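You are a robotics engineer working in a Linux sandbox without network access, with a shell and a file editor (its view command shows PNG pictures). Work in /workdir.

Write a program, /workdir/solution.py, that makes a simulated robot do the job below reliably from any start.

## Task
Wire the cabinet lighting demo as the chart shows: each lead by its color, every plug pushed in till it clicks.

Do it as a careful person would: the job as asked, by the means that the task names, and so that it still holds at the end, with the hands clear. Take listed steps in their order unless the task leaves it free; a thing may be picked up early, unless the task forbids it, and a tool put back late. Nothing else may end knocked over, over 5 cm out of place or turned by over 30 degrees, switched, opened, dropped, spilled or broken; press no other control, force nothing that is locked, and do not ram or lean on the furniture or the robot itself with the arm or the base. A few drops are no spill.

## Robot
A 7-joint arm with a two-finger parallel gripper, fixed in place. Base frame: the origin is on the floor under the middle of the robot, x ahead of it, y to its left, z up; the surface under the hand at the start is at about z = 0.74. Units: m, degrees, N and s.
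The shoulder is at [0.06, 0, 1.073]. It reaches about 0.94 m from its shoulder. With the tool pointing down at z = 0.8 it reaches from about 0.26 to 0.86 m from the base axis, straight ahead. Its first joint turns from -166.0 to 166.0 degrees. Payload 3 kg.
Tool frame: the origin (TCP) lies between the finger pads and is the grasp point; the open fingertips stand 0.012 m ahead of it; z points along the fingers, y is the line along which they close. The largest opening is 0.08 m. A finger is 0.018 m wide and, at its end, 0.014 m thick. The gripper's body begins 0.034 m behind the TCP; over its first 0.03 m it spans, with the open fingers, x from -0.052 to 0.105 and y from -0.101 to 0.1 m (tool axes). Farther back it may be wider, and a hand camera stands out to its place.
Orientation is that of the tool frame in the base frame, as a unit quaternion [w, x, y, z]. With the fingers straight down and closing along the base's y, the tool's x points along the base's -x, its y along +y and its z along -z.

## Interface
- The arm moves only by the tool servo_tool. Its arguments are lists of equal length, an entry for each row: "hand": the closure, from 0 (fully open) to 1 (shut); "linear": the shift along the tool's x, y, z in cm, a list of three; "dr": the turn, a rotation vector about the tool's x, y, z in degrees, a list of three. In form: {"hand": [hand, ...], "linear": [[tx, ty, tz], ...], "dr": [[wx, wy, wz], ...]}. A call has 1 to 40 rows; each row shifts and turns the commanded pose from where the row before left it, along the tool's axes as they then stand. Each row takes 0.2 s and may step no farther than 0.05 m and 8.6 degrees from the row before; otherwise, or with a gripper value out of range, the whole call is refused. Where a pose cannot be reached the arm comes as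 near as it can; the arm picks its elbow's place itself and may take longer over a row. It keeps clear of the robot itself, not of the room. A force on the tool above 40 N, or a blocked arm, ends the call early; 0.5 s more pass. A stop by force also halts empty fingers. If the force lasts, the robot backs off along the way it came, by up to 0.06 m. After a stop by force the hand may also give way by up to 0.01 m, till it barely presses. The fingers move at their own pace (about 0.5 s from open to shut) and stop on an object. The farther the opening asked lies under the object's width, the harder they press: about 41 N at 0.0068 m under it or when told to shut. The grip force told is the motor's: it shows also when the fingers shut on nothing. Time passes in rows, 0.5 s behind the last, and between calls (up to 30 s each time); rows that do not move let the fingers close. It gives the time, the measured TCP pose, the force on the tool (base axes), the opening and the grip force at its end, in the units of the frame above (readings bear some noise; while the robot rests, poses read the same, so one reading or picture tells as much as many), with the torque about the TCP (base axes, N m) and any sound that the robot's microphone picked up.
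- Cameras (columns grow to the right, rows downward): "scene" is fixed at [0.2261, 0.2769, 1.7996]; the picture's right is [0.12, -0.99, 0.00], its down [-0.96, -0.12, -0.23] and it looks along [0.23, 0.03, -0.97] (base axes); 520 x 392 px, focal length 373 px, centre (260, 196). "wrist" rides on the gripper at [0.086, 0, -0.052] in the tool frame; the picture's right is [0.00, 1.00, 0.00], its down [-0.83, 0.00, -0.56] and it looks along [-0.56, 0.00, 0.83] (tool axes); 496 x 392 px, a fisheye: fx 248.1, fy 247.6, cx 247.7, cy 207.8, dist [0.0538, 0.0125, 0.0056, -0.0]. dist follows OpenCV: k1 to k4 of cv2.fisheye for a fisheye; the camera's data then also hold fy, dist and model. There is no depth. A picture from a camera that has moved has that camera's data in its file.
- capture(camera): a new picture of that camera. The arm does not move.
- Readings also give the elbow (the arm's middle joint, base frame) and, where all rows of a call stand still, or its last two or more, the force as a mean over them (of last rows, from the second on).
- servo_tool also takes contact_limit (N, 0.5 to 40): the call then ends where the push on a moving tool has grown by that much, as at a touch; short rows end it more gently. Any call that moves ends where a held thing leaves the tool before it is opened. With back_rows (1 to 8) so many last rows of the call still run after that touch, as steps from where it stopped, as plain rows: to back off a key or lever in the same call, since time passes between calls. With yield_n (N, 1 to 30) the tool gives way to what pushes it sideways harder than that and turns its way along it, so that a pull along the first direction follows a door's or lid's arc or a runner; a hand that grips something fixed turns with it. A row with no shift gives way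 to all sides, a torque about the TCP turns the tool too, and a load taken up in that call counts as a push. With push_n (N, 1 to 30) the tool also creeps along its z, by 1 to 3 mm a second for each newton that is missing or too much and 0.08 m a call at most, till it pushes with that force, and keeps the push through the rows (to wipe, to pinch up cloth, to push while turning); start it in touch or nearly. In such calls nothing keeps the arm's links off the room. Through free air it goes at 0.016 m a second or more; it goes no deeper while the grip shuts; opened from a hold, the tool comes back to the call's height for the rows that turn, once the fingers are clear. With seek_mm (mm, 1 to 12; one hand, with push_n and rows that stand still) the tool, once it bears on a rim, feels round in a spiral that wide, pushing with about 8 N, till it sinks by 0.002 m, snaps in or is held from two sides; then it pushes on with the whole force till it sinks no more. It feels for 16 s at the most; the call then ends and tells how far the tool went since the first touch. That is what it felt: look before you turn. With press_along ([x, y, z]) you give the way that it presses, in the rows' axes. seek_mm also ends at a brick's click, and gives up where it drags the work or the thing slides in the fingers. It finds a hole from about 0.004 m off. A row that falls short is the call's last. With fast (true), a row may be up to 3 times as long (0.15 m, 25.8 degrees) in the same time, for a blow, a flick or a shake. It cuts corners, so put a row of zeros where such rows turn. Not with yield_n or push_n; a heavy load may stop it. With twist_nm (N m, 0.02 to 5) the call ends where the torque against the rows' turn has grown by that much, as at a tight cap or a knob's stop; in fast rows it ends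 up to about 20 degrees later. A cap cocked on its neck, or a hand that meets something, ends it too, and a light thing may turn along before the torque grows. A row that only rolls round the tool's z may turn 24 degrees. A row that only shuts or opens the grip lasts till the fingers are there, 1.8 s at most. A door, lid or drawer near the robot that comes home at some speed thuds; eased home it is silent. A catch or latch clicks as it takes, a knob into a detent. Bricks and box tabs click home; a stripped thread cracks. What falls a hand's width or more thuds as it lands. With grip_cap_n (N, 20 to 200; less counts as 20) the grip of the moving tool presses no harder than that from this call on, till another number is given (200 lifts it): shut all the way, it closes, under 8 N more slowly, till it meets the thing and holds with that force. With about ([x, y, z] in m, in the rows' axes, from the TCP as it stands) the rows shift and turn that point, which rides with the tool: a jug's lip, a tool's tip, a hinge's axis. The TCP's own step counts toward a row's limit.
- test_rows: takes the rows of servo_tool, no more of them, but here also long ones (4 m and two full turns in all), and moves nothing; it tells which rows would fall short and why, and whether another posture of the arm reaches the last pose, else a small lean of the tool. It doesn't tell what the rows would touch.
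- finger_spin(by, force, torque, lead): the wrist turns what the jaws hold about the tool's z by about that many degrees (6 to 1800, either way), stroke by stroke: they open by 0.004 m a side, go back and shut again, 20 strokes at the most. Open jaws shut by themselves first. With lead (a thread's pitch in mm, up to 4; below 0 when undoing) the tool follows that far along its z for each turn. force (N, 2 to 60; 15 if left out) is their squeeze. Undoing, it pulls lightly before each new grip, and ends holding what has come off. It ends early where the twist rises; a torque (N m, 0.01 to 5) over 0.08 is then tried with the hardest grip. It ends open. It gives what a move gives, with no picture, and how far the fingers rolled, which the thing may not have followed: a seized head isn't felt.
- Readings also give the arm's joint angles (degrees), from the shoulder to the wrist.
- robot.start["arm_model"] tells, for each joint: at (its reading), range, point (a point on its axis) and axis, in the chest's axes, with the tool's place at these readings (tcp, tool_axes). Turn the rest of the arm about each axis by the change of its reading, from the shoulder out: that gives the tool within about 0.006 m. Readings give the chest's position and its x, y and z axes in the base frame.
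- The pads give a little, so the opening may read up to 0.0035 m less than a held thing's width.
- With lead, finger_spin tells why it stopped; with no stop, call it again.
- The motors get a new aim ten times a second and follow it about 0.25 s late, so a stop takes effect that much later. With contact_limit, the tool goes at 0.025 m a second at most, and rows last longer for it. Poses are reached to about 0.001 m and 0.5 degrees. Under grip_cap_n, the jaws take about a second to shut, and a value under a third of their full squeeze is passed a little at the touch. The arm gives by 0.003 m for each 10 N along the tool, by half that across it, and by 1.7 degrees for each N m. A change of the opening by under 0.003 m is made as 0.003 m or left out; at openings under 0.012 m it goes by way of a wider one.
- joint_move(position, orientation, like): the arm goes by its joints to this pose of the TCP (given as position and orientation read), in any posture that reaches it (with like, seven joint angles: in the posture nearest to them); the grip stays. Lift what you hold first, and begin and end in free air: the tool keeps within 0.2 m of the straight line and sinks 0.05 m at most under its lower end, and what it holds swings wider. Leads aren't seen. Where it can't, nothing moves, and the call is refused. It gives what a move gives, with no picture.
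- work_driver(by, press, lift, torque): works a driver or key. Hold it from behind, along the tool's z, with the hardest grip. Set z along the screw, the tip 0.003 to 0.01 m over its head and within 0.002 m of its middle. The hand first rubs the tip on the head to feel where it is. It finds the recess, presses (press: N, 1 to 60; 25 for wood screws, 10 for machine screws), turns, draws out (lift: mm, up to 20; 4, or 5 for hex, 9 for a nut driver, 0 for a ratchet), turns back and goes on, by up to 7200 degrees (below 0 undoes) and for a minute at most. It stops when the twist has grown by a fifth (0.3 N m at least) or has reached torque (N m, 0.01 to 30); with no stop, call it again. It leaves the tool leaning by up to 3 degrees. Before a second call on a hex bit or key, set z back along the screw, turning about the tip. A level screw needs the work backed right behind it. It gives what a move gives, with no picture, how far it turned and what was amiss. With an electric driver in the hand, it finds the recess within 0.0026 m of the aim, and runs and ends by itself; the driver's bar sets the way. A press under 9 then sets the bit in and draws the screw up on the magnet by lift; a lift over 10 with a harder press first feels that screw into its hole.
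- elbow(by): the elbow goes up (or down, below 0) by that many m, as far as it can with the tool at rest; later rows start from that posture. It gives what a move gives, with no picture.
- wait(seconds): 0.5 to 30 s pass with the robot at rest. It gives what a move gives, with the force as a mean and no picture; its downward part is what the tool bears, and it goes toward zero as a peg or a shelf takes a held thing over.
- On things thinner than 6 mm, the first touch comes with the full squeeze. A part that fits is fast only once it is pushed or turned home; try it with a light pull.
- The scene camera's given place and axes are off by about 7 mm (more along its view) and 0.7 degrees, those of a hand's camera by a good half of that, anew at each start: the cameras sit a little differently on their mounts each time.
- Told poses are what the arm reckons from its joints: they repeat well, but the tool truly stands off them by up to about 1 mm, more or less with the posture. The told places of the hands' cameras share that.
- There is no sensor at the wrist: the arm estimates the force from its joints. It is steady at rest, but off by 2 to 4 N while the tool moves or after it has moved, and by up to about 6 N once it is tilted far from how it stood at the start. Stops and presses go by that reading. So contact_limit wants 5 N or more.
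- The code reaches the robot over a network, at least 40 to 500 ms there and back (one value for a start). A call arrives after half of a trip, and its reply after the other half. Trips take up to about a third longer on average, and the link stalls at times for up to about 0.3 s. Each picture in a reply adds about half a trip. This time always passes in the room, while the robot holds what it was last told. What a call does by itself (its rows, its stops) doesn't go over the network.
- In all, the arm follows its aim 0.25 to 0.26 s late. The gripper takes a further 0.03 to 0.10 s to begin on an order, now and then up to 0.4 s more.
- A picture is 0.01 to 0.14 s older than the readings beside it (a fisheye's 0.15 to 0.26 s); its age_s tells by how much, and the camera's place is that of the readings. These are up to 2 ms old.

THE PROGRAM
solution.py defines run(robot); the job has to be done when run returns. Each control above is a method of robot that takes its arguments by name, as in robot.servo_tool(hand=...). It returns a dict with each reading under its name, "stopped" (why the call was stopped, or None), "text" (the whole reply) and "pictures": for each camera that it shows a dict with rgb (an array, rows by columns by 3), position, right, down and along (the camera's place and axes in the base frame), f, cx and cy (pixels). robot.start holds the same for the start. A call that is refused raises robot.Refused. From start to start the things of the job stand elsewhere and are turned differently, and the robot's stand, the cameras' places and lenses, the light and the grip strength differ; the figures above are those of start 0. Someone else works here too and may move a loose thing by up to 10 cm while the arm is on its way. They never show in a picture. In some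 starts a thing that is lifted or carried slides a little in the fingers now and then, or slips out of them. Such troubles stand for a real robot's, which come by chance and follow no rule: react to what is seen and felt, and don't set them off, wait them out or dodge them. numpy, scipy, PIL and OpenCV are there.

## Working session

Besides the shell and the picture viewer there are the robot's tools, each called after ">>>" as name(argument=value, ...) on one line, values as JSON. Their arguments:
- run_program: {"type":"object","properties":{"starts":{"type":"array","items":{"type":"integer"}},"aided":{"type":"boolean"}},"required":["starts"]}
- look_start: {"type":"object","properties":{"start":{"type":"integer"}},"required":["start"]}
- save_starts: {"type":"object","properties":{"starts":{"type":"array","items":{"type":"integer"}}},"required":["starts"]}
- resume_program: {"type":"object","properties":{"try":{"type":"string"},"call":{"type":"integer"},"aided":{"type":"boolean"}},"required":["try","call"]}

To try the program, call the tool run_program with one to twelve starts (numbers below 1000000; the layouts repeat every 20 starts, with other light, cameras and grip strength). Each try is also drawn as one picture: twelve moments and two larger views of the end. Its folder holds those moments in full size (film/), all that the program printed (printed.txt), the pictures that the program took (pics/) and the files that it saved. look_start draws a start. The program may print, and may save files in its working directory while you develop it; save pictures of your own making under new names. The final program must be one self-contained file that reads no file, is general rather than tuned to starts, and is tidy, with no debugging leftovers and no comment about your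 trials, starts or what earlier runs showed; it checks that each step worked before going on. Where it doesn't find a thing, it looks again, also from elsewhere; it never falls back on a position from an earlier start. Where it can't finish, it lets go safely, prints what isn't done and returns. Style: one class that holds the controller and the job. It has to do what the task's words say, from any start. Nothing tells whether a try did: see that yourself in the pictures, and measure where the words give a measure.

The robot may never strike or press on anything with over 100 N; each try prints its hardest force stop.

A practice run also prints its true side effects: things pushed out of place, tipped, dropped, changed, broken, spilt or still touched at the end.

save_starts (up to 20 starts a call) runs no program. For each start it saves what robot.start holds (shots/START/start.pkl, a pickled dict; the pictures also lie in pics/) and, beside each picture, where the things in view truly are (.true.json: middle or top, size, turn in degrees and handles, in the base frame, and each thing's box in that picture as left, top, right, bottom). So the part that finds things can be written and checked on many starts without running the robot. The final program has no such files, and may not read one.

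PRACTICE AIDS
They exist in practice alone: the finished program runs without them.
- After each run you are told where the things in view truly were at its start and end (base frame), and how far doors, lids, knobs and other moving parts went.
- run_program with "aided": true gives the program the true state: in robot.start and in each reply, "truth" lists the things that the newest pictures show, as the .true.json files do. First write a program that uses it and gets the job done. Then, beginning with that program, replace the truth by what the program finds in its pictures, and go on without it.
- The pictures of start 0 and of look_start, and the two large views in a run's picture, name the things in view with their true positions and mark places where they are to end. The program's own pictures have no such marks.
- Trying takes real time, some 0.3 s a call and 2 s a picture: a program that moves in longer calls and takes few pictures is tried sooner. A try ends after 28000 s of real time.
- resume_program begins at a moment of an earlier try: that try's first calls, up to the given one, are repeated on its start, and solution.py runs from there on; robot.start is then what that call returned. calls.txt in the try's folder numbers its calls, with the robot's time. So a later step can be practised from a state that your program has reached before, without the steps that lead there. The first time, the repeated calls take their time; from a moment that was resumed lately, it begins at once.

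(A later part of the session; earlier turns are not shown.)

```bash
cd /workdir && cat src/60_job.py src/90_tail.py
```

```text
    # ---------------------------------------------------------------- finding the leads

    def free_sockets(self, colour):
        return [k for k in range(12) if self.wanted[k] == colour and k not in self.plugged]

    def look_down(self, point, height=0.15):
        """A picture from above that shows the point and the cord behind it."""
        s, n, _ = self.local(point)
        self.travel(*self.first_pose(
            [(self.world((s, min(n + 0.005, -0.03) - back, height)), self.hand_axes(self.heading(0), tilt))
             for back in (0, 0.025, 0.05, 0.09) for tilt in (-12, 0, 10, 20)], room=0.02))
        view = self.look()
        view.aim = point
        return view

    def scan(self, shift=0.0, n=-0.13):
        """Looks along the whole table and notes where the loose plugs lie."""
        places = np.linspace(0.06, 0.76, 4) + shift
        if self.local(self.position)[0] > places.mean():
            places = places[::-1]
        views = [self.look_down(self.world((s, n, 0)), 0.18) for s in places]
        for colour in HUES:
            plugs = [plug for view in views if self.free_sockets(colour) for plug in self.loose_plugs(view, colour)]
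            self.loose[colour] = []
            for plug in sorted(plugs, key=lambda plug: -plug.fit - plug.score):
                if all(np.linalg.norm(plug.centre - other) > 0.018 for other in self.loose[colour]):
                    self.loose[colour].append(plug.centre)
            del self.loose[colour][len(self.free_sockets(colour)):]

    def find_lead(self, colour):
        """The lead's loose plugs from left to right, seen afresh, and the picture."""
        count = len(self.free_sockets(colour))
        for search in (None, (0, -0.13), (0.05, -0.2), (-0.08, -0.08)):
            if search:
                self.scan(*search)
            if self.loose[colour]:
                view = self.look_down(np.mean(self.loose[colour], 0))
                plugs = sorted(self.loose_plugs(view, colour), key=lambda plug: -plug.fit - plug.score)[:count]
                if len(plugs) == count or (plugs and search):
                    self.loose[colour] = [plug.centre for plug in plugs]
                    return sorted(plugs, key=lambda plug: self.local(plug.centre)[0]), view
        raise Trouble(f"no loose {colour} plug is to be seen")

    def close_look(self, colour, plug, view):
        """Studies a plug, from a new picture if this one does not show it from above."""
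        if np.linalg.norm((plug.centre - view.aim)[:2]) > 0.06:
            view = self.look_down(plug.centre)
            plugs = [other for other in self.loose_plugs(view, colour) if np.linalg.norm(other.centre - plug.centre) < 0.02]
            if not plugs:
                raise Trouble(f"the {colour} plug is no longer where it lay")
            plug = plugs[0]
        return self.study(view, colour, plug)

    # ---------------------------------------------------------------- moving a plug

    def grasp_pose(self, plug, tilt, back=0.005, swivel=0, lift=0.0012):
        """The tool's pose for a grasp that far behind the body's middle, the fingertips lift above its underside."""
        ahead = self.unit(plug.axes[:, 0] * (1, 1, 0))
        axes = self.hand_axes(self.turn(np.radians(swivel) * UP) @ ahead, tilt)
        position = plug.centre - back * ahead
        rest = max(plug.centre[2] - BODY[2], self.origin[2])
        position[2] = rest + lift - 0.012 * axes[2, 2] + 0.009 * abs(axes[2, 0])
        return position, axes

    def can_lower(self, pose, opening):
        position, axes = pose
        return (min(self.clearance(position + h * UP, axes, opening) for h in (0, 0.025, 0.05)) > 0.004
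                and all(self.posture(position + h * UP, axes) is not None for h in (0, 0.05)))

    def plan_grasp(self, end, socket):
        """The best grasp that is free, in reach and lets the hand get to the socket; None if there is none."""
        tilts = (20, 25) if socket is not None and SOCKET_S[socket] > DEVICES[-1, 0, 0] else (15, 20, 10, 25, 5)
        plans = []
        for (rank, tilt), back, gap, swivel in product(enumerate(tilts), (0.005, 0.009, 0.002, 0.013),
                                                       (0.026, 0.019), (0, -12, 12, -25, 25)):
            pose, opening = self.grasp_pose(end.plug, tilt, back, swivel), gap + 0.0004 * abs(swivel)
            clutter = self.clutter(end, pose, opening)
            cost = clutter / 6 + 0.3 * rank + 200 * abs(back - 0.005) + 1.5 * (gap < 0.02) + abs(swivel) / 8
            plans.append(SimpleNamespace(cost=cost, clutter=clutter, pose=pose, tilt=tilt, back=back,
                                         swivel=swivel, opening=opening))
        return next((plan for plan in sorted(plans, key=lambda plan: plan.cost)
                     if self.can_lower(plan.pose, plan.opening)), None)

    def shut_at(self, position, axes, short):
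        """Lowers the fingers to a pose, or to within short of it, and shuts them; if they catch, they open wider."""
        for wider in (0.008, None):
            if self.slide(position + 0.014 * UP, axes, step=0.005, contact_limit=7):
                self.slide(position, axes, step=0.0015, contact_limit=5)
            if self.position[2] < position[2] + short:
                return self.grip(0)
            self.slide(position + 0.025 * UP, axes, step=0.005)
            if wider and self.clearance(position, axes, self.opening + wider) > 0.003:
                self.grip(self.opening + wider)
        raise Trouble("the fingers met something on their way down")

    def pick(self, end, plan):
        """Picks the plug up; gives its pose in the tool frame."""
        self.grip(plan.opening)
        self.travel(plan.pose[0] + 0.05 * UP, plan.pose[1])
        plug = self.fit_plug([end.view, self.look()], end.colour, end.plug, (0.004, 0.004, 0.003, 0.05, 0.08, 0.15))
        if plug.fit < 0.3:
            raise Trouble(f"the {end.colour} plug is no longer where it lay")
        position, axes = self.grasp_pose(plug, plan.tilt, plan.back, plan.swivel)
        self.shut_at(position, axes, 0.004)
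        if not 0.0095 < self.width < 0.0125:
            raise Trouble(f"the fingers did not get the {end.colour} plug by its sides")
        held = SimpleNamespace(centre=(plug.centre - self.position) @ self.axes * (1, 0, 1),
                               axes=self.hand_axes(np.array([1.0, 0, 0]), plan.tilt).T)
        if not self.slide(self.position + 0.042 * UP, step=0.005, contact_limit=CORD_PULL):
            raise Trouble(f"the {end.colour} plug did not come up")
        return held

    def tool_for(self, held, centre, ahead):
        """The tool's pose that puts the held plug there."""
        axes = self.plug_at(centre, ahead).axes @ held.axes.T
        return centre - axes @ held.centre, axes

    def lay_aside(self, end, plan, s):
        """Lays the plug on a free spot near s, pointing at the devices."""
        spots = []
        for shift, n in product(np.arange(-0.02, 0.021, 0.01), np.arange(-0.16, -0.06, 0.01)):
            plug = self.plug_at(self.world((s + shift, n, BODY[2])), self.heading(0))
            pose = self.grasp_pose(plug, plan.tilt)
            spots.append((self.clutter(end, pose, 0.034) / 6 + 50 * abs(shift) + 30 * abs(n + 0.1), plug, pose))
        plug = next((plug for _, plug, pose in sorted(spots, key=lambda spot: spot[0]) if self.can_lower(pose, 0.026)), None)
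        if plug is None:
            raise Trouble("there is no spot to lay the plug")
        position, axes = self.tool_for(self.pick(end, plan), plug.centre, plug.axes[:, 0])
        self.carry(position + 0.04 * UP, axes)
        self.slide(position + 0.001 * UP, step=0.004, contact_limit=6)
        self.let_go()
        self.note_move(end, plug.centre)

    def note_move(self, end, place=None):
        others = [point for point in self.loose[end.colour] if np.linalg.norm(point - end.plug.centre) > 0.02]
        self.loose[end.colour] = others + ([] if place is None else [place])

    def plan_tow(self, end):
        """Where to take the cord and how to pull it so that the plug comes to lie free; None if there is no way."""
        covered = max(end.covers.values(), default=-8)
        fixed = [self.sockets[k] - 0.035 * self.row[:, 1] for k in self.plugged if self.wanted[k] == end.colour]
        pulls = []
        for k in range(max(covered + 5, 4), len(end.cord) - 2, 2):
            spot, ahead = end.cord[k], self.unit(end.cord[k - 2] - end.cord[k + 2])
            pose = self.grasp_pose(self.plug_at(spot, ahead), 0, back=0, lift=0)
            if self.local(spot)[1] < TABLE_FRONT + 0.015:
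                break
            taking = self.clutter(end, pose, 0.016) / 3 + 0.1 * k
            for angle, far in product(range(-60, 61, 20), np.arange(0.03, 0.125, 0.015)):
                pull = -far * self.turn(np.radians(angle) * UP) @ ahead
                if any(np.linalg.norm(spot + pull - point) > CORD_LENGTH - k * CORD_STEP - 0.05 for point in fixed):
                    continue
                track = np.vstack([end.plug.centre, end.cord[:k], np.linspace(spot, spot + pull, int(far / CORD_STEP))])
                gone = max(int(far / CORD_STEP) - 4, 2)
                plug = self.plug_at(track[gone] * (1, 1, 0) + end.plug.centre[2] * UP, self.unit(
                    (track[gone - 2] - track[gone + 4]) * (1, 1, 0)))
                n = self.local(plug.centre)[1]
                if gone > covered + 6 and TABLE_FRONT + 0.035 < n < -0.06:
                    rest = self.clutter(end, self.grasp_pose(plug, 15, back=0), 0.03) / 6
                    cost = taking + rest + 30 * far + abs(angle) / 40 + (self.bearing(plug.axes[:, 0]) / 45) ** 2
                    pulls.append(SimpleNamespace(cost=cost, pose=pose, pull=pull, place=plug.centre))
        return next((tow for tow in sorted(pulls, key=lambda tow: tow.cost)[:60]
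                     if self.can_lower(tow.pose, 0.016) and self.can_lower((tow.pose[0] + tow.pull, tow.pose[1]), 0.016)), None)

    def tow(self, end, plan):
        """Draws a plug out from under other cords by its own."""
        position, axes = plan.pose
        self.grip(0.016)
        self.travel(position + 0.04 * UP, axes)
        self.shut_at(position - 0.001 * UP, axes, 0.003)
        if not 0.0004 < self.width < 0.005:
            raise Trouble(f"the fingers did not get the {end.colour} cord")
        self.slide(position + 0.004 * UP, axes, step=0.002)
        self.slide(self.position + plan.pull, step=0.005, contact_limit=CORD_PULL)
        self.let_go()
        self.note_move(end, plan.place)

    def let_go(self):
        """Sets down what the fingers hold, opens them and lifts the hand."""
        if self.opening == 0 and self.width > 0.0004:
            s, n, h = self.local(self.position)
            if h > 0.022:
                self.slide(self.world((s, min(n, -0.085), h)), step=0.005, contact_limit=CORD_PULL)
                self.slide(self.position - (h - 0.016) * UP, step=0.004, contact_limit=6)
        self.grip(max(self.opening, self.width + 0.012))
        rise = 0.065 - self.local(self.position)[2]
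        if rise > 0:
            self.slide(self.position + rise * UP, step=0.01)

    # ---------------------------------------------------------------- plugging it in

    def check_hold(self, colour, held):
        """Measures how the plug now sits in the fingers."""
        view = self.look()
        guess = SimpleNamespace(centre=self.position + self.axes @ held.centre, axes=self.axes @ held.axes)
        plug = self.fit_plug([view], colour, guess, (0.001, 0.001, 0.002, 0.01, 0.06, 0.01), held=True)
        return SimpleNamespace(centre=(plug.centre - self.position) @ self.axes, axes=self.axes.T @ plug.axes,
                               fit=plug.fit)

    def push(self, seek):
        """Feels the pin into the socket and pushes; tells whether it clicked."""
        along = (self.axes.T @ self.row[:, 1]).tolist()
        reply = self.servo(np.zeros((3, 3)), np.zeros((3, 3)), push_n=PUSH, seek_mm=seek, press_along=along)
        return any(sound in str(reply.get("heard")) for sound in ("snap", "click"))

    def insert(self, colour, held, socket):
        into, home = self.row[:, 1], self.seated(socket).centre
        self.carry(*self.tool_for(held, home - 0.035 * into + 0.018 * UP, into))
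        for seek in (3, 5, 7):
            self.slide(*self.tool_for(held, home - 0.025 * into, into), step=0.005, contact_limit=CORD_PULL)
            if self.width < 0.009:
                raise Trouble(f"the {colour} plug slipped out of the fingers")
            held = self.check_hold(colour, held)
            self.slide(*self.tool_for(held, home - 0.014 * into, into), step=0.003, contact_limit=CORD_PULL)
            if self.push(seek):
                return self.leave(socket)
        raise Trouble(f"the {colour} plug did not click in {SOCKET_NAMES[socket]}")

    def leave(self, socket):
        self.plugged.add(socket)
        self.grip(0.024)
        self.slide(self.position + 0.04 * UP - 0.01 * self.row[:, 1], step=0.01)

    def inspect(self):
        """Looks at every plug that went in; one that is not home any more is pushed again or counts as loose."""
        for group in np.array_split(np.arange(12), 4):
            view = self.look_down(self.sockets[group].mean(0) - 0.05 * self.row[:, 1], 0.12)
            for socket in self.plugged & set(group):
                if self.seating(view, socket) is None:
                    self.plugged.discard(socket)

    def seating(self, view, socket):
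        plug = self.fit_plug([view], self.wanted[socket], self.seated(socket), (0.004, 0.001, 0.0005, 0.05, 0.05, 0.1))
        return plug if plug.fit > 0.3 else None

    # ---------------------------------------------------------------- the job

    def next_move(self, colour, plugs):
        """Which plug to move, and its socket or else where along the row to lay it, so that the lead doesn't twist."""
        sockets = self.free_sockets(colour)
        if len(plugs) == 1:
            return plugs[0], min(sockets, key=lambda k: np.linalg.norm(self.sockets[k] - plugs[0].centre)), None
        (left, right), (a, b) = (self.local(plug.centre)[0] for plug in plugs), SOCKET_S[sockets]
        moves = [(np.linalg.norm(plugs[1 - k].centre - self.seated(sockets[k]).centre), plugs[k], sockets[k])
                 for k, untwisted in enumerate((a < right - 0.02, b > left + 0.02)) if untwisted]
        drag, plug, socket = min(moves, key=lambda move: move[0])
        if drag < SLACK or len(moves) == 2 or self.shifts[colour] >= 3:
            return plug, socket, None
        if a >= right - 0.02:
            return (plugs[1], None, min(a + 0.07, left + SLACK)) if right - left < 0.16 else (plugs[0], None, right - 0.06)
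        return (plugs[0], None, max(b - 0.07, right - SLACK)) if right - left < 0.16 else (plugs[1], None, left + 0.06)

    def next_lead(self):
        """The lead to work on: one that is begun, else the one that will lie over the fewest loose plugs."""
        def cost(colour):
            a, b = (SOCKET_S[k] for k in range(12) if self.wanted[k] == colour)
            under = sum(a - 0.02 < self.local(point)[0] < b + 0.02
                        for name, points in self.loose.items() if name != colour for point in points)
            begun = len(self.free_sockets(colour)) == 1 or self.shifts[colour] > 0
            waits = sum(bool(self.free_sockets(name)) for name in self.lies_under.get(colour, ()))
            return self.setbacks[colour] // 3, not begun, waits, under / (b - a)

        return min((colour for colour in HUES if self.free_sockets(colour)), key=cost)

    def work_on(self, colour):
        """One step on a lead: a plug goes into its socket, is laid nearer to it or is drawn free."""
        plugs, view = self.find_lead(colour)
        if colour not in self.lies_under:
            self.lies_under[colour] = {name for plug in plugs for name in self.study(view, colour, plug).covers}
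            if self.next_lead() != colour:
                return
        plug, socket, s = self.next_move(colour, plugs)
        end = self.close_look(colour, plug, view)
        plan = self.plan_grasp(end, socket)
        pinned = any(len(self.free_sockets(name)) < 2 for name in end.covers)
        if (plan is None or plan.clutter > 30 or pinned) and self.tows[colour] < 3 + self.setbacks[colour]:
            tow = self.plan_tow(end)
            if tow is not None:
                self.tows[colour] += 1
                return self.tow(end, tow)
        if plan is None:
            raise Trouble(f"the {colour} plug can't be taken where it lies")
        if socket is None:
            self.shifts[colour] += 1
            return self.lay_aside(end, plan, s)
        self.insert(colour, self.pick(end, plan), socket)
        self.note_move(end)

    def wire(self):
        self.scan()
        while sum(self.setbacks.values()) < 30:
            if len(self.plugged) == 12:
                self.inspect()
                if len(self.plugged) == 12:
                    return
                self.setbacks[self.next_lead()] += 1
            colour = self.next_lead()
            try:
                self.work_on(colour)
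            except (Trouble, self.robot.Refused) as trouble:
                print(f"Trying again: {trouble}.")
                self.setbacks[colour] += 1
                self.let_go()

    def run(self):
        try:
            self.find_row()
            self.read_chart()
            self.survey()
            self.wire()
        except (Trouble, self.robot.Refused) as trouble:
            print(f"Stopped: {trouble}.")
        self.let_go()
        missing = [name for k, name in enumerate(SOCKET_NAMES) if k not in self.plugged]
        print("Not wired: " + ", ".join(missing) + "." if missing else "All twelve plugs clicked in as the chart shows.")

def run(robot):
    Wiring(robot).run()
```

```bash
cd /workdir && cat src/20_eyes.py src/30_row.py
```

```text
    # ---------------------------------------------------------------- pictures

    def view_of(self, picture):
        axes = np.array([picture["right"], picture["down"], picture["along"]]).T
        return SimpleNamespace(
            rgb=np.asarray(picture["rgb"], np.float32), position=np.array(picture["position"]),
            axes=Rotation.from_matrix(axes).as_matrix(), centre=np.array([picture["cx"], picture["cy"]]),
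            focal=np.array([picture["f"], picture.get("fy", picture["f"])]), dist=picture.get("dist"),
            tool=(self.position, self.axes), opening=self.width, colours=None, hidden=None)

    def look(self, camera="wrist"):
        self.take(self.robot.wait(seconds=0.5))
        return self.view_of(self.robot.capture(camera=camera)["pictures"][camera])

    def eye(self, view):
        """The camera's place and axes; those of the wrist camera are set right for its mount."""
        if view.dist is None:
            return view.position, view.axes
        return view.position + view.axes @ self.mount[:3], view.axes @ self.turn(self.mount[3:])

    def project(self, view, points):
        position, axes = self.eye(view)
        seen = (np.asarray(points, float) - position) @ axes
        if view.dist is None:
            return seen[..., :2] / np.maximum(seen[..., 2:], 1e-3) * view.focal + view.centre
        radius = np.maximum(np.linalg.norm(seen[..., :2], axis=-1), 1e-12)
        angle = np.arctan2(radius, seen[..., 2])
        bent = angle * np.polyval([*view.dist[::-1], 1], angle ** 2)
        return seen[..., :2] * (bent / radius)[..., None] * view.focal + view.centre

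    @staticmethod
    def sample(image, pixels, outside=0):
        flat = np.ascontiguousarray(pixels.reshape(-1, pixels.shape[-2], 2), np.float32)
        values = cv2.remap(image, flat, None, cv2.INTER_LINEAR, borderValue=outside)
        return values.reshape(pixels.shape[:-1] + image.shape[2:])

    @staticmethod
    def plane(corner, across, down, size, step):
        """A grid of points, size[0] along across by size[1] along down."""
        i, j = np.meshgrid(np.arange(0, size[0], step), np.arange(0, size[1], step))
        return corner + i[..., None] * np.asarray(across) + j[..., None] * np.asarray(down)

    def hidden(self, view):
        """1 where the picture shows the hand itself or lies outside the lens, else 0."""
        if view.hidden is None:
            view.hidden = np.zeros(view.rgb.shape[:2], np.float32)
            if view.dist is not None:
                position, axes = view.tool
                body = np.array([(x, y, -0.033) for x in (0.024, -0.07) for y in np.linspace(-0.1, 0.1, 21)])
                strips = [body[[k, k + 1, k + 21, k + 22]] for k in range(20)]
                for part in strips + [self.box_edges(*box) for box in self.finger_boxes(view.opening)]:
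                    outline = cv2.convexHull(self.project(view, position + part @ axes.T).round().astype(np.int32))
                    cv2.fillConvexPoly(view.hidden, outline, 1)
                v, u = np.indices(view.hidden.shape)
                view.hidden[np.hypot(u - view.centre[0], v - view.centre[1]) > 1.17 * view.focal[0]] = 1
        return view.hidden

    @staticmethod
    def tints(rgb):
        """For each lead's colour: how surely each pixel has it, and how much of it."""
        red, green, blue = np.moveaxis(rgb.astype(np.float32), -1, 0)
        a, b = red - (green + blue) / 2, 0.866 * (green - blue)
        chroma, hue = np.hypot(a, b), (np.degrees(np.arctan2(b, a)) + 30) % 360 - 30
        bright = np.maximum(np.maximum(red, green), blue) + 12
        maps = {}
        for name, (low, high) in HUES.items():
            match = np.clip(np.minimum(hue - low, high - hue) / 4 + 0.5, 0, 1)
            least = 0.22 if high < 90 else 0.13
            maps[name] = SimpleNamespace(sure=match * np.clip((chroma / bright - least) / 0.14, 0, 1),
                                         chroma=match * chroma, shaded=match * chroma * (150 / bright) ** 0.7)
        return maps

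    def colours(self, view):
        if view.colours is None:
            view.colours = self.tints(cv2.GaussianBlur(view.rgb, (0, 0), 0.6) / self.white)
        return view.colours

    # ---------------------------------------------------------------- the devices

    def row_guess(self, views):
        """How well the devices' tops match at the likeliest place of the row, that place and its heading."""
        step, corner = 0.005, np.array([-1.3, -1.3, TABLE_Z])
        layers = []
        for view in views:
            tops, roof = (self.project(view, self.plane(corner + h * UP, (1, 0, 0), (0, 1, 0), (2.6, 2.6), step))
                          for h in (DEVICES[0, 1, 2], CABINET[1, 2]))
            seen = self.sample(self.hidden(view), tops, 1) < 0.5
            grey = self.sample(view.rgb, tops).min(-1)
            grey[~seen] = np.median(view.rgb.min(-1))
            red, green, blue = np.moveaxis(self.sample(view.rgb, roof), -1, 0)
            layers.append((grey, ((green > 1.2 * red + 2) & (green > 0.95 * blue)).astype(np.float32)))
        s, n = np.meshgrid(np.arange(-0.03, 0.635, step), np.arange(-0.02, 0.08, step))
        pattern = np.zeros(s.shape, np.float32)
        for (low, high), shade in zip(DEVICES, (-1.5, 1, 1, 1)):
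            pattern[(s > low[0]) & (s < high[0]) & (n > low[1]) & (n < high[1])] = shade
        roof_s, roof_n = ((CABINET.mean(0)[:2] + (0.03, 0.02)) / step).astype(int)
        guesses = []
        for heading in np.radians(np.arange(-150, 150, 1.5)):
            ahead = np.array([np.cos(heading), np.sin(heading)])
            right = np.array([ahead[1], -ahead[0]])
            start = 0.3 * ahead - right
            warp = np.c_[right, ahead, (start - corner[:2]) / step]
            flags = dict(flags=cv2.INTER_LINEAR | cv2.WARP_INVERSE_MAP, borderMode=cv2.BORDER_REPLICATE)
            score = 0
            for grey, teal in layers:
                match = cv2.matchTemplate(cv2.warpAffine(grey, warp, (360, 140), **flags), pattern,
                                          cv2.TM_CCOEFF_NORMED)
                roof = cv2.blur(cv2.warpAffine(teal, warp, (420, 160), **flags), (34, 14))
                roof = roof[roof_n:roof_n + match.shape[0], roof_s:roof_s + match.shape[1]]
                score = score + np.maximum(match + 0.3 * roof, 0) ** 3
            _, best, _, (i, j) = cv2.minMaxLoc(score)
            place = start + (i * step + 0.03) * right + (j * step + 0.02) * ahead
            guesses.append((np.cbrt(best / len(views)), np.r_[place, TABLE_Z], heading))
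        return max(guesses, key=lambda guess: guess[0])

    def find_row(self):
        """Finds the row roughly, then makes sure of it from above with the wrist camera."""
        views = [self.view_of(picture) for picture in self.robot.start["pictures"].values()]
        ends = np.array([(0, 0, 0), (SOCKET_S[-1], 0, 0)])
        for sweep in (0, 0, 0, 25, 0, -25, 0, 60, 0, -60, 0):
            self.set_row(*self.row_guess(views)[1:])
            expected, middle = self.world(ends), self.world((0.42, -0.03, 0)) * (1, 1, 0)
            ahead = self.turn(np.radians(sweep) * UP) @ self.unit(middle)
            position = np.clip(np.linalg.norm(middle), 0.45, 0.7) * ahead + (TABLE_Z + 0.37) * UP
            axes = self.hand_axes(ahead, 10)
            self.swing(position, axes, self.posture(position, axes), np.inf)
            view = self.look()
            score, origin, heading = self.row_guess([view])
            self.set_row(origin, heading)
            if score > 0.72 and np.linalg.norm(self.world(ends) - expected, axis=1).max() < 0.06:
                table = self.project(view, self.plane(self.world((0.1, -0.15, 0)), *self.row.T[:2], (0.6, 0.13), 0.004))
                grey = np.median(self.sample(view.rgb, table)[self.sample(self.hidden(view), table, 1) < 0.5], 0)
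                self.white = grey / grey.mean()
                return
            views = [view, self.look("scene")]
        raise Trouble("the row of devices is nowhere to be seen")

    def chart_readings(self, view):
        """Counts the orders of colours met by level lines that cross all twelve lead ends on the chart."""
        pixels = self.project(view, self.plane(self.world((-0.2, 0.2, 0.3)), self.row[:, 0], -UP, (1.1, 0.28), 0.001))
        rgb = cv2.blur(self.sample(view.rgb, pixels), (3, 5))
        paper = cv2.medianBlur(rgb.astype(np.uint8), 61) + 1.0
        strokes = np.array([tint.chroma for tint in self.tints(150 * rgb / paper).values()])
        pale = (paper / self.white).min(-1)
        pale = (pale > 0.72 * np.percentile(pale, 97)) & (self.sample(self.hidden(view), pixels, 1) < 0.5)
        labels = np.where(pale & (strokes.max(0) > 18), strokes.argmax(0), -1)
        columns, names, readings = np.arange(labels.shape[1]), list(HUES), Counter()
        for slope, level in product(np.arange(-0.24, 0.25, 0.03), range(-40, 320, 2)):
            line = labels[np.clip(level + slope * (columns - 550), 0, len(labels) - 1).astype(int), columns]
            starts = np.flatnonzero(np.diff(line, prepend=-2))
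            runs = [(start + width / 2, line[start]) for start, width in zip(starts, np.diff(starts))
                    if line[start] >= 0 and width >= 3]
            for first in range(len(runs) - 11):
                places, colours = zip(*runs[first:first + 12])
                if (np.bincount(colours, minlength=6) == 2).all() and np.diff(places).max() < 3 * np.diff(places).min():
                    readings[tuple(names[k] for k in colours)] += 1
        return readings

    def read_chart(self):
        """Reads which colour goes into each socket; the chart shows them in the order of the row."""
        readings = Counter()
        for s, n, h, bearing in ((0.36, -0.02, 0.3, 0), (0.24, 0, 0.28, 0), (0.48, 0, 0.28, 10), (0.36, -0.1, 0.3, 0),
                                 (0.1, -0.02, 0.3, -10), (0.56, -0.04, 0.3, 0)):
            self.travel(*self.first_pose([(self.world((s, n - back, h)), self.hand_axes(self.heading(bearing), 35))
                                          for back in (0, 0.04, 0.08, 0.12)], room=0.03))
            readings += self.chart_readings(self.look())
            for order, votes in readings.most_common(1):
                if votes >= 8 and votes > 0.8 * sum(readings.values()):
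                    self.wanted = order
                    return
        raise Trouble("the chart can't be read")

    def holes(self, view):
        """The pixels of round dark spots on the devices' fronts."""
        step = 0.0005
        middle = self.local(self.eye(view)[0])[0]
        points = self.plane(self.world((middle - 0.25, 0, 0.06)), self.row[:, 0], -UP, (0.5, 0.06), step)
        pixels = self.project(view, points)
        grey = self.sample(view.rgb.max(-1), pixels)
        seen = cv2.erode((self.sample(self.hidden(view), pixels, 1) < 0.5).astype(np.uint8), np.ones((25, 25))) > 0
        soft = cv2.GaussianBlur(grey, (0, 0), 1.8)
        ring = np.array([np.roll(soft, (round(12 * np.sin(a)), round(12 * np.cos(a))), (0, 1))
                         for a in np.arange(12) * np.pi / 6])
        dark = seen * (1 - cv2.GaussianBlur(grey, (0, 0), 2.5) / (ring.min(0) + 1)) * (ring.min(0) > 0.75 * ring.max(0))
        dark = dark.astype(np.float32)
        found = []
        for j, i in np.argwhere((dark > 0.3) & (dark == cv2.dilate(dark, np.ones((15, 15)))))[:60]:
            if min(i, j) >= 11 and j + 11 < grey.shape[0] and i + 11 < grey.shape[1]:
                patch = np.s_[j - 11:j + 12, i - 11:i + 12]
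                level = np.median(ring[:, j, i])
                weight = np.clip(0.85 * level - grey[patch], 0, 0.4 * level)
                found.append(self.project(view, np.tensordot(weight, points[patch], 2) / weight.sum()))
        return np.array(found).reshape(-1, 2)

    def name_holes(self, view, holes, leeway):
        """Pairs spots with sockets, by the shift of the whole row that explains most of them."""
        if len(holes) < 2:
            return []
        grid = np.arange(-leeway, leeway + 1e-6, 0.002)
        shifts = np.array(list(product(grid, grid, grid[np.abs(grid) < 0.009]))) @ self.row.T
        sockets = self.sockets[1:] + shifts[:, None]
        metres = np.linalg.norm(sockets - self.eye(view)[0], axis=-1) / view.focal[0]
        gaps = np.linalg.norm(self.project(view, sockets)[:, :, None] - holes, axis=-1) * metres[..., None]
        score = np.maximum(1 - (gaps.min(-1) / 0.004) ** 2, 0).sum(-1) - 10 * np.linalg.norm(shifts, axis=-1)
        best = gaps[score.argmax()]
        pairs = [(k + 1, holes[best[k].argmin()]) for k in range(len(best)) if best[k].min() < 0.003]
        return pairs if len(pairs) >= (3 if leeway > 0.005 else 2) else []

    def adjust(self, views, sightings):
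        """Fits the camera's mount, the row and each socket's place to the sightings."""
        origin, heading = self.origin, np.arctan2(self.row[1, 1], self.row[0, 1])
        nominal = np.c_[SOCKET_S, np.zeros(12), np.full(12, SOCKET_H)]

        def misfit(x):
            self.mount = x[:6]
            self.set_row(origin + x[6:9], heading + x[9])
            self.sockets = self.world(nominal + x[10:].reshape(12, 3))
            errors = [(self.project(view, self.sockets[[k for k, _ in pairs]]) - [p for _, p in pairs]).ravel() / 0.4
                      for view, pairs in zip(views, sightings) if pairs]
            return np.r_[np.concatenate(errors), x[:3] / 0.004, x[3:6] / 0.007,
                         (self.origin[2] - TABLE_Z) / 0.0007, x[10:] / 0.0007]

        fit = least_squares(misfit, np.r_[self.mount, np.zeros(40)], x_scale=1e-3, loss="soft_l1", f_scale=2)
        return 0.4 * np.median(np.abs(misfit(fit.x)[:-43]))

    def survey(self):
        """Measures the sockets, and with them how the wrist camera sits on its mount."""
        self.sockets = self.world(np.c_[SOCKET_S, np.zeros(12), np.full(12, SOCKET_H)])
        views = []
        for shift in (0, 0.03, -0.03):
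            for s, bearing, tilt in ((0.74, 0, 20), (0.60, -22, 20), (0.56, 22, 18), (0.42, 0, 18),
                                     (0.28, -22, 15), (0.26, 22, 15), (0.10, 0, 15)):
                self.travel(*self.first_pose(
                    [(self.world((s + shift, -back, 0.11)), self.hand_axes(self.heading(bearing), tilt + more))
                     for back in (0.07, 0.09, 0.12, 0.15) for more in (0, -8, 8)], room=0.03))
                views.append(self.look())
            for leeway in (0.024, 0.004):
                sightings = [self.name_holes(view, self.holes(view), leeway) for view in views]
                counts = np.bincount([k for pairs in sightings for k, _ in pairs], minlength=12)
                if counts.sum() < 16:
                    break
                error = self.adjust(views, sightings)
            else:
                if error < 0.5 and (counts[1:] > 0).all():
                    return views
        raise Trouble("the sockets could not be measured")
```

```bash
cd /workdir && cat src/40_plugs.py src/50_cords.py dev/dbg.py dev/t_run.py dev/sum.sh; ls dev runs runs/011* | head -150
```

```text
    # ---------------------------------------------------------------- the plugs

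    def plug_at(self, centre, ahead):
        side = self.unit(np.cross(UP, ahead))
        return SimpleNamespace(centre=np.array(centre, float), axes=np.array([ahead, side, np.cross(ahead, side)]).T)

    @staticmethod
    def overlaps(plug, centre):
        return (np.abs((centre - plug.centre) @ plug.axes) < 1.7 * BODY)[:2].all()

    def outline(self, view, plug, grow=0.0):
        """The pixels of the plug's body, grown by that much."""
        corners = plug.centre + (np.array(list(product((-1, 1), repeat=3))) * (BODY + grow)) @ plug.axes.T
        mask = np.zeros(view.rgb.shape[:2], np.float32)
        hull = cv2.convexHull((8 * self.project(view, corners)).round().astype(np.int32))
        return cv2.fillConvexPoly(mask, hull, 1, shift=3)

    def loose_plugs(self, view, colour):
        """The plugs of that colour that lie on the table in this view, the surest first."""
        step = 0.001
        middle = self.local(self.eye(view)[0])
        points = self.plane(self.world((middle[0] - 0.3, -0.42, BODY[2])), *self.row.T[:2], (0.6, 0.46), step)
        pixels = self.project(view, points)
        own = self.colours(view)[colour].sure * (1 - self.hidden(view))
        for k in self.plugged:
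            if self.wanted[k] == colour:
                own = own * (1 - self.outline(view, self.seated(k), 0.003))
        others = sum(tint.sure for name, tint in self.colours(view).items() if name != colour)
        own, others = self.sample(own, pixels), self.sample(np.minimum(others, 1), pixels)
        place = self.local(points)
        own[(place[..., 1] > -0.003) & (place[..., 0] > DEVICES[-1, 0, 0] - 0.035)] = 0
        evidence = np.maximum(own, 0.5 * others)

        x, y = np.meshgrid(np.arange(-26, 27), np.abs(np.arange(-14, 15)))
        pattern = (1.0 * ((np.abs(x) <= 13) & (y <= 5)) + 2.5 * ((x < -14) & (x > -24) & (y <= 2))
                   - 0.6 * ((np.abs(x) <= 14) & (y >= 10)) - 1.5 * ((x >= 19) & (y <= 6))
                   - 0.6 * ((x < -18) & (y >= 7) & (y <= 11)))
        pattern = (pattern / pattern[pattern > 0].sum()).astype(np.float32)
        thick = cv2.blur(own, (9, 9))
        guesses = []
        for _ in range(8):
            _, most, _, spot = cv2.minMaxLoc(thick)
            if most < 0.62:
                break
            cv2.circle(thick, spot, 13, 0, -1)
            best = []
            for angle in np.radians(np.arange(0, 360, 7.5)):
                spin = np.array([[np.cos(angle), -np.sin(angle)], [np.sin(angle), np.cos(angle)]])
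                patch = cv2.warpAffine(evidence, np.c_[spin, spot - spin @ (40, 19)], (81, 39),
                                       flags=cv2.INTER_LINEAR | cv2.WARP_INVERSE_MAP)
                _, score, _, (i, j) = cv2.minMaxLoc(cv2.matchTemplate(patch, pattern, cv2.TM_CCORR))
                best.append((score, angle, *(spot + spin @ (i - 14, j - 5))))
            guesses.append(max(best))
        plugs = []
        for score, angle, i, j in sorted(guesses, reverse=True):
            centre = points[0, 0] + self.row @ (i * step, j * step, 0)
            if score > 0.45 and not any(self.overlaps(plug, centre) for plug in plugs):
                plug = self.fit_plug([view], colour, self.plug_at(centre, self.heading(np.degrees(angle) - 90)),
                                     (0.005, 0.005, 0.0003, 0.01, 0.01, 0.2))
                plug.score = score
                if plug.fit > 0.35 and not any(self.overlaps(other, plug.centre) for other in plugs):
                    plugs.append(plug)
        return plugs

    def seated(self, socket):
        """Where a plug stands when it is home in that socket."""
        return self.plug_at(self.sockets[socket] - BODY[0] * self.row[:, 1], self.row[:, 1])

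    def rim_edges(self, view, colour, plug, reach, held):
        """Points along the body's outline, their outward normals and the colour's edge near each."""
        corners = np.array(list(product((-1, 1), repeat=3))) * (BODY - EDGE_RADIUS)
        pixels = self.project(view, plug.centre + corners @ plug.axes.T)
        hull = cv2.convexHull(pixels.astype(np.float32), returnPoints=False).ravel()
        points, normals = [], []
        for a, b in zip(hull, np.roll(hull, -1)):
            along = pixels[b] - pixels[a]
            normal = self.unit(along[::-1] * (1, -1))
            normal *= np.sign(normal @ (pixels[a] - pixels.mean(0)))
            count = int(np.linalg.norm(along) / 1.5) + 1
            points += [corners[a] + (corners[b] - corners[a]) * (k + 0.5) / count for k in range(count)]
            normals += [normal] * count
        points, normals = np.array(points), np.array(normals)
        rim = self.rim(view, plug, points, normals)
        steps = np.arange(-reach - 3, reach + 3.01, 0.25)
        tint = self.colours(view)[colour]
        chroma = self.sample(tint.chroma if held else tint.shaded, rim[:, None] + steps[:, None] * normals[:, None])
        inside = np.array([chroma[:, k - 10:k].mean(1) for k in range(12, len(steps) - 12)]).T
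        outside = np.array([chroma[:, k + 1:k + 11].mean(1) for k in range(12, len(steps) - 12)]).T
        at = (inside - outside).argmax(1)
        rows = np.arange(len(at))
        near = at[:, None] + 12 + np.arange(-8, 9)
        fall = np.maximum(chroma[rows[:, None], near - 1] - chroma[rows[:, None], near + 1], 0) ** 2 + 1e-9
        edges = rim + ((fall * steps[near]).sum(1) / fall.sum(1))[:, None] * normals
        inside, outside = inside[rows, at], outside[rows, at]
        good = (inside > max(8, 0.3 * np.median(inside))) & (outside < 0.55 * inside)
        if not held:
            good &= self.sample(self.hidden(view), edges[None], 1)[0] < 0.5
        return points[good], normals[good], edges[good], len(good)

    def rim(self, view, plug, points, normals):
        points = plug.centre + points @ plug.axes.T
        bulge = EDGE_RADIUS * view.focal[0] / np.linalg.norm(points - self.eye(view)[0], axis=-1)
        return self.project(view, points) + bulge[:, None] * normals

    def fit_plug(self, views, colour, guess, leeway, held=False):
        """Fits the plug's outline to its colour's edges; leeway is how far each of six ways may be off."""
        def moved(x):
            x = x * leeway
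            return SimpleNamespace(centre=guess.centre + guess.axes @ x[:3], axes=guess.axes @ self.turn(x[3:]))

        def misfit(x, found):
            return np.concatenate([((self.rim(view, moved(x), points, normals) - edges) * normals).sum(1)
                                   for view, (points, normals, edges, _) in zip(views, found)])

        x = np.zeros(6)
        for reach in (7, 5, 4, 3, 2, 2):
            found = [self.rim_edges(view, colour, moved(x), reach, held) for view in views]
            for _ in range(3):
                errors = misfit(x, found)
                slopes = np.array([misfit(x + 0.01 * e, found) - errors for e in np.eye(6)]).T / 0.01
                weights = 1 / (1 + (errors / (0.35 * reach)) ** 2)
                x = x - np.linalg.solve(slopes.T * weights @ slopes + np.eye(6), slopes.T @ (weights * errors) + x)
        plug, errors = moved(x), np.abs(misfit(x, found))
        parts = np.split(errors, np.cumsum([len(points) for points, *_ in found])[:-1])
        plug.fit = min((part < 1.0).sum() / count for part, (*_, count) in zip(parts, found))
        return plug

    def trace(self, view, colour, plug):
        """Follows the cord over the table from the plug's back: points CORD_STEP apart."""
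        tints = self.colours(view)
        own = tints[colour].sure * (1 - self.hidden(view))
        evidence = np.maximum(own, 0.4 * np.minimum(sum(tint.sure for tint in tints.values()), 1))
        kinks, bends = (grid.ravel() for grid in np.meshgrid(np.linspace(-0.4, 0.4, 9), np.linspace(-1, 1, 9)))
        point = (plug.centre - (BODY[0] + CORD_STEP) * plug.axes[:, 0]) * (1, 1, 0) + (self.origin[2] + 0.003) * UP
        angle, path, seen, doubt = np.arctan2(-plug.axes[1, 0], -plug.axes[0, 0]), [point], 1, 0
        while len(path) < 40 and doubt < 16 and self.local(point)[1] > -0.33:
            angles = angle + kinks[:, None] + bends[:, None] * np.linspace(0, 1, 12)
            steps = np.stack([np.cos(angles), np.sin(angles), 0 * angles], -1) * CORD_STEP / 2
            arcs = point + np.cumsum(steps, 1)
            scores = self.sample(evidence, self.project(view, arcs)) @ np.linspace(1, 0.5, 12)
            best = (scores - 2 * kinks ** 2 - 0.7 * bends ** 2).argmax()
            point, angle = arcs[best, 1], angles[best, 2]
            path.append(point)
            here = self.sample(evidence, self.project(view, point[None, None]))[0, 0]
            seen, doubt = (len(path), 0) if here > 0.5 else (seen, doubt + (1 if here > 0.2 else 4))
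        return np.array(path[:seen])

    def study(self, view, colour, plug):
        """A loose plug with its cord, what else is in the picture, and the leads that lie over it."""
        cord = self.trace(view, colour, plug)
        tints = self.colours(view)
        itself = self.outline(view, plug, 0.002)
        wide = 0.011 * view.focal[0] / np.linalg.norm(plug.centre - view.position)
        cv2.polylines(itself, [self.project(view, cord).round().astype(np.int32)], False, 1, int(wide))
        strange = sum(tint.sure for name, tint in tints.items() if name != colour) + tints[colour].sure * (1 - itself)
        top = plug.centre + np.arange(0.012, -0.013, -CORD_STEP)[:, None] * plug.axes[:, 0] + BODY[2] * plug.axes[:, 2]
        spine = np.vstack([top, cord])
        fine = np.linspace(spine[:-1], spine[1:], 4, endpoint=False, axis=1)
        covers = {}
        for name, tint in tints.items():
            over = cv2.GaussianBlur(tint.sure, (0, 0), 1.0) - tints[colour].sure
            over = self.sample(over, self.project(view, fine)).max(1) > 0.6
            if name != colour and over.any():
                covers[name] = np.flatnonzero(over).max() - len(top)
        return SimpleNamespace(colour=colour, plug=plug, view=view, cord=cord, covers=covers,
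                               strange=np.minimum(strange, 1).astype(np.float32))

    def clutter(self, end, pose, opening):
        """Square millimetres of other plugs and cords between the fingers; what is under them counts less."""
        position, axes = pose
        side = axes[:, 1]
        middle = (position + 0.006 * axes[:, 2]) * (1, 1, 0) + self.origin[2] * UP
        x, y = np.meshgrid(np.arange(-0.012, 0.0121, 0.001), np.arange(-0.034, 0.0341, 0.001))
        weight = np.interp(np.abs(y) - opening / 2, (0, 0.004, 0.014, 0.017), (1, 0.25, 0.15, 0))
        points = middle + x[..., None] * np.cross(side, UP) + y[..., None] * side
        return max((self.sample(end.strange, self.project(end.view, points + h * UP)) * weight).sum()
                   for h in (0.003, 0.016))


import pickle, time, builtins
PIN_TIP=0.024
LOG=open('log.txt','w',buffering=1)
def log(*a): builtins.print(*a,file=LOG)
def print(*a): log('***',*a); builtins.print(*a)
class Dbg(Wiring):
    n=0
    def look(self,camera='wrist'):
        v=super().look(camera); Dbg.n+=1; v.id=Dbg.n
        d=dict(v.__dict__); d['rgb']=v.rgb.astype(np.uint8)
        pickle.dump((d,self.state()),open('v%03d.pkl'%Dbg.n,'wb'))
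        return v
    def state(self): return {k:getattr(self,k) for k in ('mount','white','origin','row','sockets','wanted','plugged','loose','lies_under','shifts','tows','setbacks')}
    def take(self,r):
        self.clock=r.get('clock')
        if r.get('stopped') and 'sank' not in r['stopped']: log('  STOP t%.0f'%self.clock,r['stopped'][11:70],'w',r['grip_width'],'F',r['force'],self.local(r['position']).round(3))
        if r.get('heard') and r['heard']!='snap': log('  HEARD t%.0f'%self.clock,r['heard'])
        return super().take(r)
    def adjust(self,v,s):
        e=super().adjust(v,s); log('adjust %.2f'%e,[len(x) for x in s],(self.mount*1e3).round(1),self.origin.round(4),'%.2f'%np.degrees(np.arctan2(self.row[1,1],self.row[0,1]))); return e
    def row_guess(self,v):
        g=super().row_guess(v); log('row %.2f'%g[0],g[1].round(3),np.degrees(g[2]).round(1)); return g
    def chart_readings(self,v):
        R=super().chart_readings(v); log('chart',[(''.join(c[0] for c in k),n) for k,n in R.most_common(3)]); return R
    def P(self,p): return '(%.3f %.3f b%.0f f%.2f s%.2f)'%(*self.local(p.centre)[:2],self.bearing(p.axes[:,0]),p.fit,getattr(p,'score',0))
    def scan(self,*a):
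        super().scan(*a); log('scan',a,'v%d'%Dbg.n,{c[0]:[self.local(p)[:2].round(2).tolist() for p in L] for c,L in self.loose.items()})
    def find_lead(self,c):
        plugs,v=super().find_lead(c); log('%s t%.0f v%d'%(c.upper(),self.clock,v.id),*[self.P(p) for p in plugs]); return plugs,v
    def plan_grasp(self,end,socket):
        p=super().plan_grasp(end,socket)
        log(' take',self.P(end.plug),'v%d'%end.view.id,'->',socket,'cord',len(end.cord),{k:int(v) for k,v in end.covers.items()},p and 'clut %.0f tilt %d back %.0f sw %d op %.0f'%(p.clutter,p.tilt,p.back*1e3,p.swivel,p.opening*1e3)); return p
    def plan_tow(self,end):
        p=super().plan_tow(end); log(' tow',p and ('%.1f'%p.cost,self.local(p.pose[0]).round(3),(p.pull@self.row).round(3),self.local(p.place).round(3))); return p
    def fit_plug(self,views,c,g,l,held=False):
        p=super().fit_plug(views,c,g,l,held)
        if len(views)==2: log('  hover v%d'%Dbg.n,((p.centre-g.centre)@g.axes*1e3).round(1),np.degrees(self.rotvec(g.axes.T@p.axes)).round(0),'fit %.2f'%p.fit)
        return p
    def grip(self,o):
        super().grip(o)
        if o==0: log('  shut w%.1f h%.1f'%(self.width*1e3,self.local(self.position)[2]*1e3))
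    def lay_aside(self,end,plan,s):
        log(' aside %.3f'%s); return super().lay_aside(end,plan,s)
    def check_hold(self,c,held):
        h=super().check_hold(c,held); self.held=h
        log('  hold v%d d'%Dbg.n,((h.centre-held.centre)@held.axes*1e3).round(1),np.degrees(self.rotvec(held.axes.T@h.axes)).round(1),'fit %.2f'%h.fit,'w',self.width,'F',(self.force@self.row).round(0))
        pickle.dump((held,h,c),open('h%03d.pkl'%Dbg.n,'wb')); return h
    def insert(self,c,held,socket):
        self.socket=socket; return super().insert(c,held,socket)
    def tip(self): return ((self.position+self.axes@(self.held.centre+PIN_TIP*self.held.axes[:,0])-self.sockets[self.socket])@self.row*1e3).round(1)
    def push(self,seek):
        a=self.tip(); t=self.clock; r=super().push(seek)
        log('  push',a,'->',self.tip(),'%.1fs'%(self.clock-t),(self.force@self.row).round(0),'OK' if r else 'NO SNAP'); return r
    def seating(self,view,k):
        p=self.fit_plug([view], self.wanted[k], self.seated(k), (0.004, 0.001, 0.0005, 0.05, 0.05, 0.1))
        log(' seat',k,'v%d'%view.id,((p.centre-self.seated(k).centre)@self.row*1e3).round(1),'b%.0f fit %.2f'%(self.bearing(p.axes[:,0]),p.fit)); return super().seating(view,k)

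def run(robot):
    t=time.time(); w=Dbg(robot); w.run(); log('real %.0f cpu %.0f'%(time.time()-t,time.process_time()))
#!/bin/bash
for d in /workdir/runs/$1_start*; do echo "== $(basename $d) $(tail -n1 $d/log.txt) tows $(grep -c " tow (" $d/log.txt) asides $(grep -c " aside" $d/log.txt)"
awk '/STOP/{s=$0; getline; if ($0 !~ /shut w[0-4]\./) print s} /HEARD|\*\*\*|NO SNAP|None$/{if ($0 !~ /All twelve|tow None/) print} /hold/{if (match($0,/fit 0\.[0-3]/)) print} /seat/{if (match($0,/fit 0\.[0-4]/)) print}' $d/log.txt | cut -c1-150; done
dev:
base.py
c1.py
c2.py
col.py
core.py
dbg.py
fin.py
g.png
g.py
g2.py
h.py
h2.py
kin.py
lay.py
lib.py
m1.py
m2.py
m3.py
off.py
p1.py
p2.py
row1.py
rows.pkl
s0.png
scenes0.png
scenes1.png
scenes2.png
scenes3.png
scenes4.png
sub.py
sum.sh
t.png
t2.png
t_base.py
t_chart.py
t_run.py
t_survey.py
tr.py
w0.png
x0.pkl

runs:
002_start0
003_start0
004_start0
005_start0
006_start0
006_start19
006_start8
007_start19
007_start8
008_start0
009_start1
009_start11
009_start12
009_start14
009_start16
009_start2
009_start3
009_start4
009_start5
009_start6
009_start7
009_start9
010_start0
010_start2
010_start4
010_start6
011_start1
011_start11
011_start12
011_start13
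011_start14
011_start15
011_start16
011_start17
011_start18
011_start3
011_start5
011_start7

runs/011_start1:
calls.txt
film
film.png
h016.pkl
h019.pkl
h025.pkl
h028.pkl
h044.pkl
h047.pkl
h054.pkl
h057.pkl
h060.pkl
h063.pkl
h069.pkl
h072.pkl
log.txt
pics
printed.txt
solution.py
v001.pkl
v002.pkl
v003.pkl
v004.pkl
v005.pkl
v006.pkl
v007.pkl
v008.pkl
v009.pkl
v010.pkl
v011.pkl
v012.pkl
v013.pkl
v014.pkl
v015.pkl
v016.pkl
v017.pkl
v018.pkl
v019.pkl
v020.pkl
v021.pkl
v022.pkl
v023.pkl
v024.pkl
v025.pkl
v026.pkl
v027.pkl
v028.pkl
v029.pkl
v030.pkl
v031.pkl
v032.pkl
v033.pkl
v034.pkl
v035.pkl
v036.pkl
v037.pkl
v038.pkl
v039.pkl
v040.pkl
v041.pkl
v042.pkl
v043.pkl
v044.pkl
v045.pkl
v046.pkl
v047.pkl
v048.pkl
```

```bash
cd /workdir && grep -h -B1 -A0 "push" runs/011_start*/log.txt runs/010_start*/log.txt | grep -v "^--" | paste - - | sed 's/  */ /g' | awk '/NO SNAP/' | cut -c1-220; echo; grep -c push runs/01[01]_start*/log.txt; head -c 1500 runs/011_start5/calls.txt
```

```text
 hold v25 d [ 0.3 -0.7 1. ] [0. 0.3 0.1] fit 0.78 w 0.0112 F [ 0. -0. -1.]	 push [ 0.3 -4.1 0.1] -> [-0.1 5.4 0.4] 10.1s [-1. -7. 1.] NO SNAP
 hold v42 d [-0.3 1.3 1.7] [-0. 0.9 -0.1] fit 0.48 w 0.0113 F [-1. 1. -1.]	 push [-0.4 -4.1 0.7] -> [-0.6 8.7 1.4] 9.9s [ 1. -8. -2.] NO SNAP
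 STOP t453 row 3: the force on the tool changed by as much as was aske w 0.0113 F [-7.2, -4.1, -1.3] [ 0.79 -0.024 0.04 ]	 push [-0.5 4.7 1.4] -> [-0.5 8.4 1.3] 9.5s [ 1. -7. -3.] NO SNAP
 hold v61 d [ 1.8 -0.2 1.7] [-0.2 -3.2 0.5] fit 0.65 w 0.0112 F [ 0. -1. 1.]	 push [ 0.1 -4.3 0.3] -> [-0.2 6.8 0. ] 5.0s [ 1. -10. 0.] NO SNAP
 hold v62 d [ 1.3 -0.3 -1.1] [-0.1 -3.6 0.1] fit 0.79 w 0.0112 F [ 0. -8. -0.]	 push [ 0.8 -2.9 0.3] -> [-0.2 6.9 0.2] 17.7s [ 1. -9. -0.] NO SNAP
 hold v19 d [0.1 1.4 1.4] [-0.1 0.2 0.1] fit 0.80 w 0.0113 F [-2. -1. -0.]	 push [ 0.2 -3.8 -0.6] -> [-0.5 8.5 0.4] 9.9s [-1. -8. -1.] NO SNAP
 STOP t134 row 4: the force on the tool changed by as much as was aske w 0.0113 F [-5.1, -4.1, 0.6] [ 0.306 -0.024 0.039]	 push [-0.2 5. -0.1] -> [0.1 6.6 0.2] 16.8s [-1. -8. -1.] NO SNAP
 hold v21 d [-0.1 0. -0.5] [-0. 2.6 0.2] fit 0.82 w 0.0113 F [-0. -1. 2.]	 push [-0.2 -4.2 -0.1] -> [-0.2 7.3 1.1] 10.9s [ 0. -8. -1.] NO SNAP
 hold v59 d [ 0.1 1.4 -1.3] [ 0.1 14.3 -0.1] fit 0.76 w 0.0113 F [-2. 1. -2.]	 push [-0.1 -3.2 0.3] -> [-0. 5.3 -5.9] 15.3s [-0. -8. -2.] NO SNAP
 hold v54 d [0.3 1.9 1.5] [ 0.2 10.9 0.6] fit 0.76 w 0.0111 F [ 1. 1. -1.]	 push [-0.4 -4.2 0. ] -> [-0.7 5. -4.8] 12.6s [ 0. -10. -2.] NO SNAP
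 hold v55 d [-0. -0. 0.5] [ 0.2 -1.7 0.2] fit 0.72 w 0.0111 F [ 0. -2. -1.]	 push [-0. -4.4 0. ] -> [-0.6 5.7 -3.1] 5.5s [ -2. -10. -1.] NO SNAP
 hold v56 d [ 0.1 0.2 -0.5] [ 0.1 -0. 0.1] fit 0.79 w 0.0111 F [-2. 0. -1.]	 push [-0.2 -4.5 -0.1] -> [-1.1 6.8 -3.2] 6.8s [ 0. -11. -1.] NO SNAP
 hold v34 d [ 0.4 -0.5 -0.4] [ 0.1 -0.3 -0.2] fit 0.56 w 0.0111 F [ 3. -0. 0.]	 push [-0.6 -4.3 0.1] -> [-0.1 6.5 -0.4] 9.3s [ 0. -10. 1.] NO SNAP

runs/010_start0/log.txt:12
runs/010_start2/log.txt:12
runs/010_start4/log.txt:12
runs/010_start6/log.txt:12
runs/011_start1/log.txt:12
runs/011_start11/log.txt:12
runs/011_start12/log.txt:13
runs/011_start13/log.txt:12
runs/011_start14/log.txt:12
runs/011_start15/log.txt:14
runs/011_start16/log.txt:12
runs/011_start17/log.txt:14
runs/011_start18/log.txt:12
runs/011_start3/log.txt:15
runs/011_start5/log.txt:15
runs/011_start7/log.txt:13
1 3.1 s joint_move
2 4.2 s wait
3 4.4 s capture
4 6.9 s joint_move
5 8.1 s wait
6 8.2 s capture
7 10.0 s joint_move
8 11.7 s joint_move
9 12.9 s wait
10 13.1 s capture
11 14.9 s joint_move
12 16.1 s wait
13 16.2 s capture
14 18.4 s joint_move
15 19.6 s wait
16 19.7 s capture
17 21.8 s joint_move
18 23.0 s wait
19 23.1 s capture
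20 25.2 s joint_move
21 26.4 s wait
22 26.6 s capture
23 28.9 s joint_move
24 30.1 s wait
25 30.2 s capture
26 32.4 s joint_move
27 33.5 s wait
28 33.7 s capture
29 36.5 s joint_move
30 37.6 s wait
31 37.8 s capture
32 39.5 s joint_move
33 40.6 s wait
34 40.8 s capture
35 43.1 s joint_move
36 44.2 s wait
37 44.4 s capture
38 47.4 s joint_move
39 48.5 s wait
40 48.7 s capture
41 54.4 s joint_move
42 56.4 s joint_move
43 57.9 s joint_move
44 59.0 s wait
45 59.2 s capture
46 61.6 s servo_tool
47 63.1 s joint_move
48 64.6 s joint_move
49 65.7 s wait
50 65.9 s capture
51 68.5 s servo_tool
52 71.4 s servo_tool
53 72.6 s servo_tool
54 75.3 s servo_tool
55 78.2 s servo_tool
56 81.0 s servo_tool
57 82.9 s servo_tool
58 84.1 s wait
59 84.2 s capture
60 86.2 s servo_tool
61 90.8 s servo_tool
62 92.0 s servo_tool
63 93.9 s servo_tool
64 95.5 s joint_move
65 96.7 s wait
66 96.9 s capture
67 98.3 s servo_tool
68 99.7 s joint_move
69 101.2 s joint_move
70 102.3 s wait
71 102.5 s capture
72 105.1 s servo_tool
73 108.0 s servo_tool
74 109.2 s servo_tool
75 111.9 s servo_tool
76 115.0 s servo_tool
77 118.0 s servo_tool
78 119.9 s servo_tool
79 121.0 s wait
80 121.2 s ca
```

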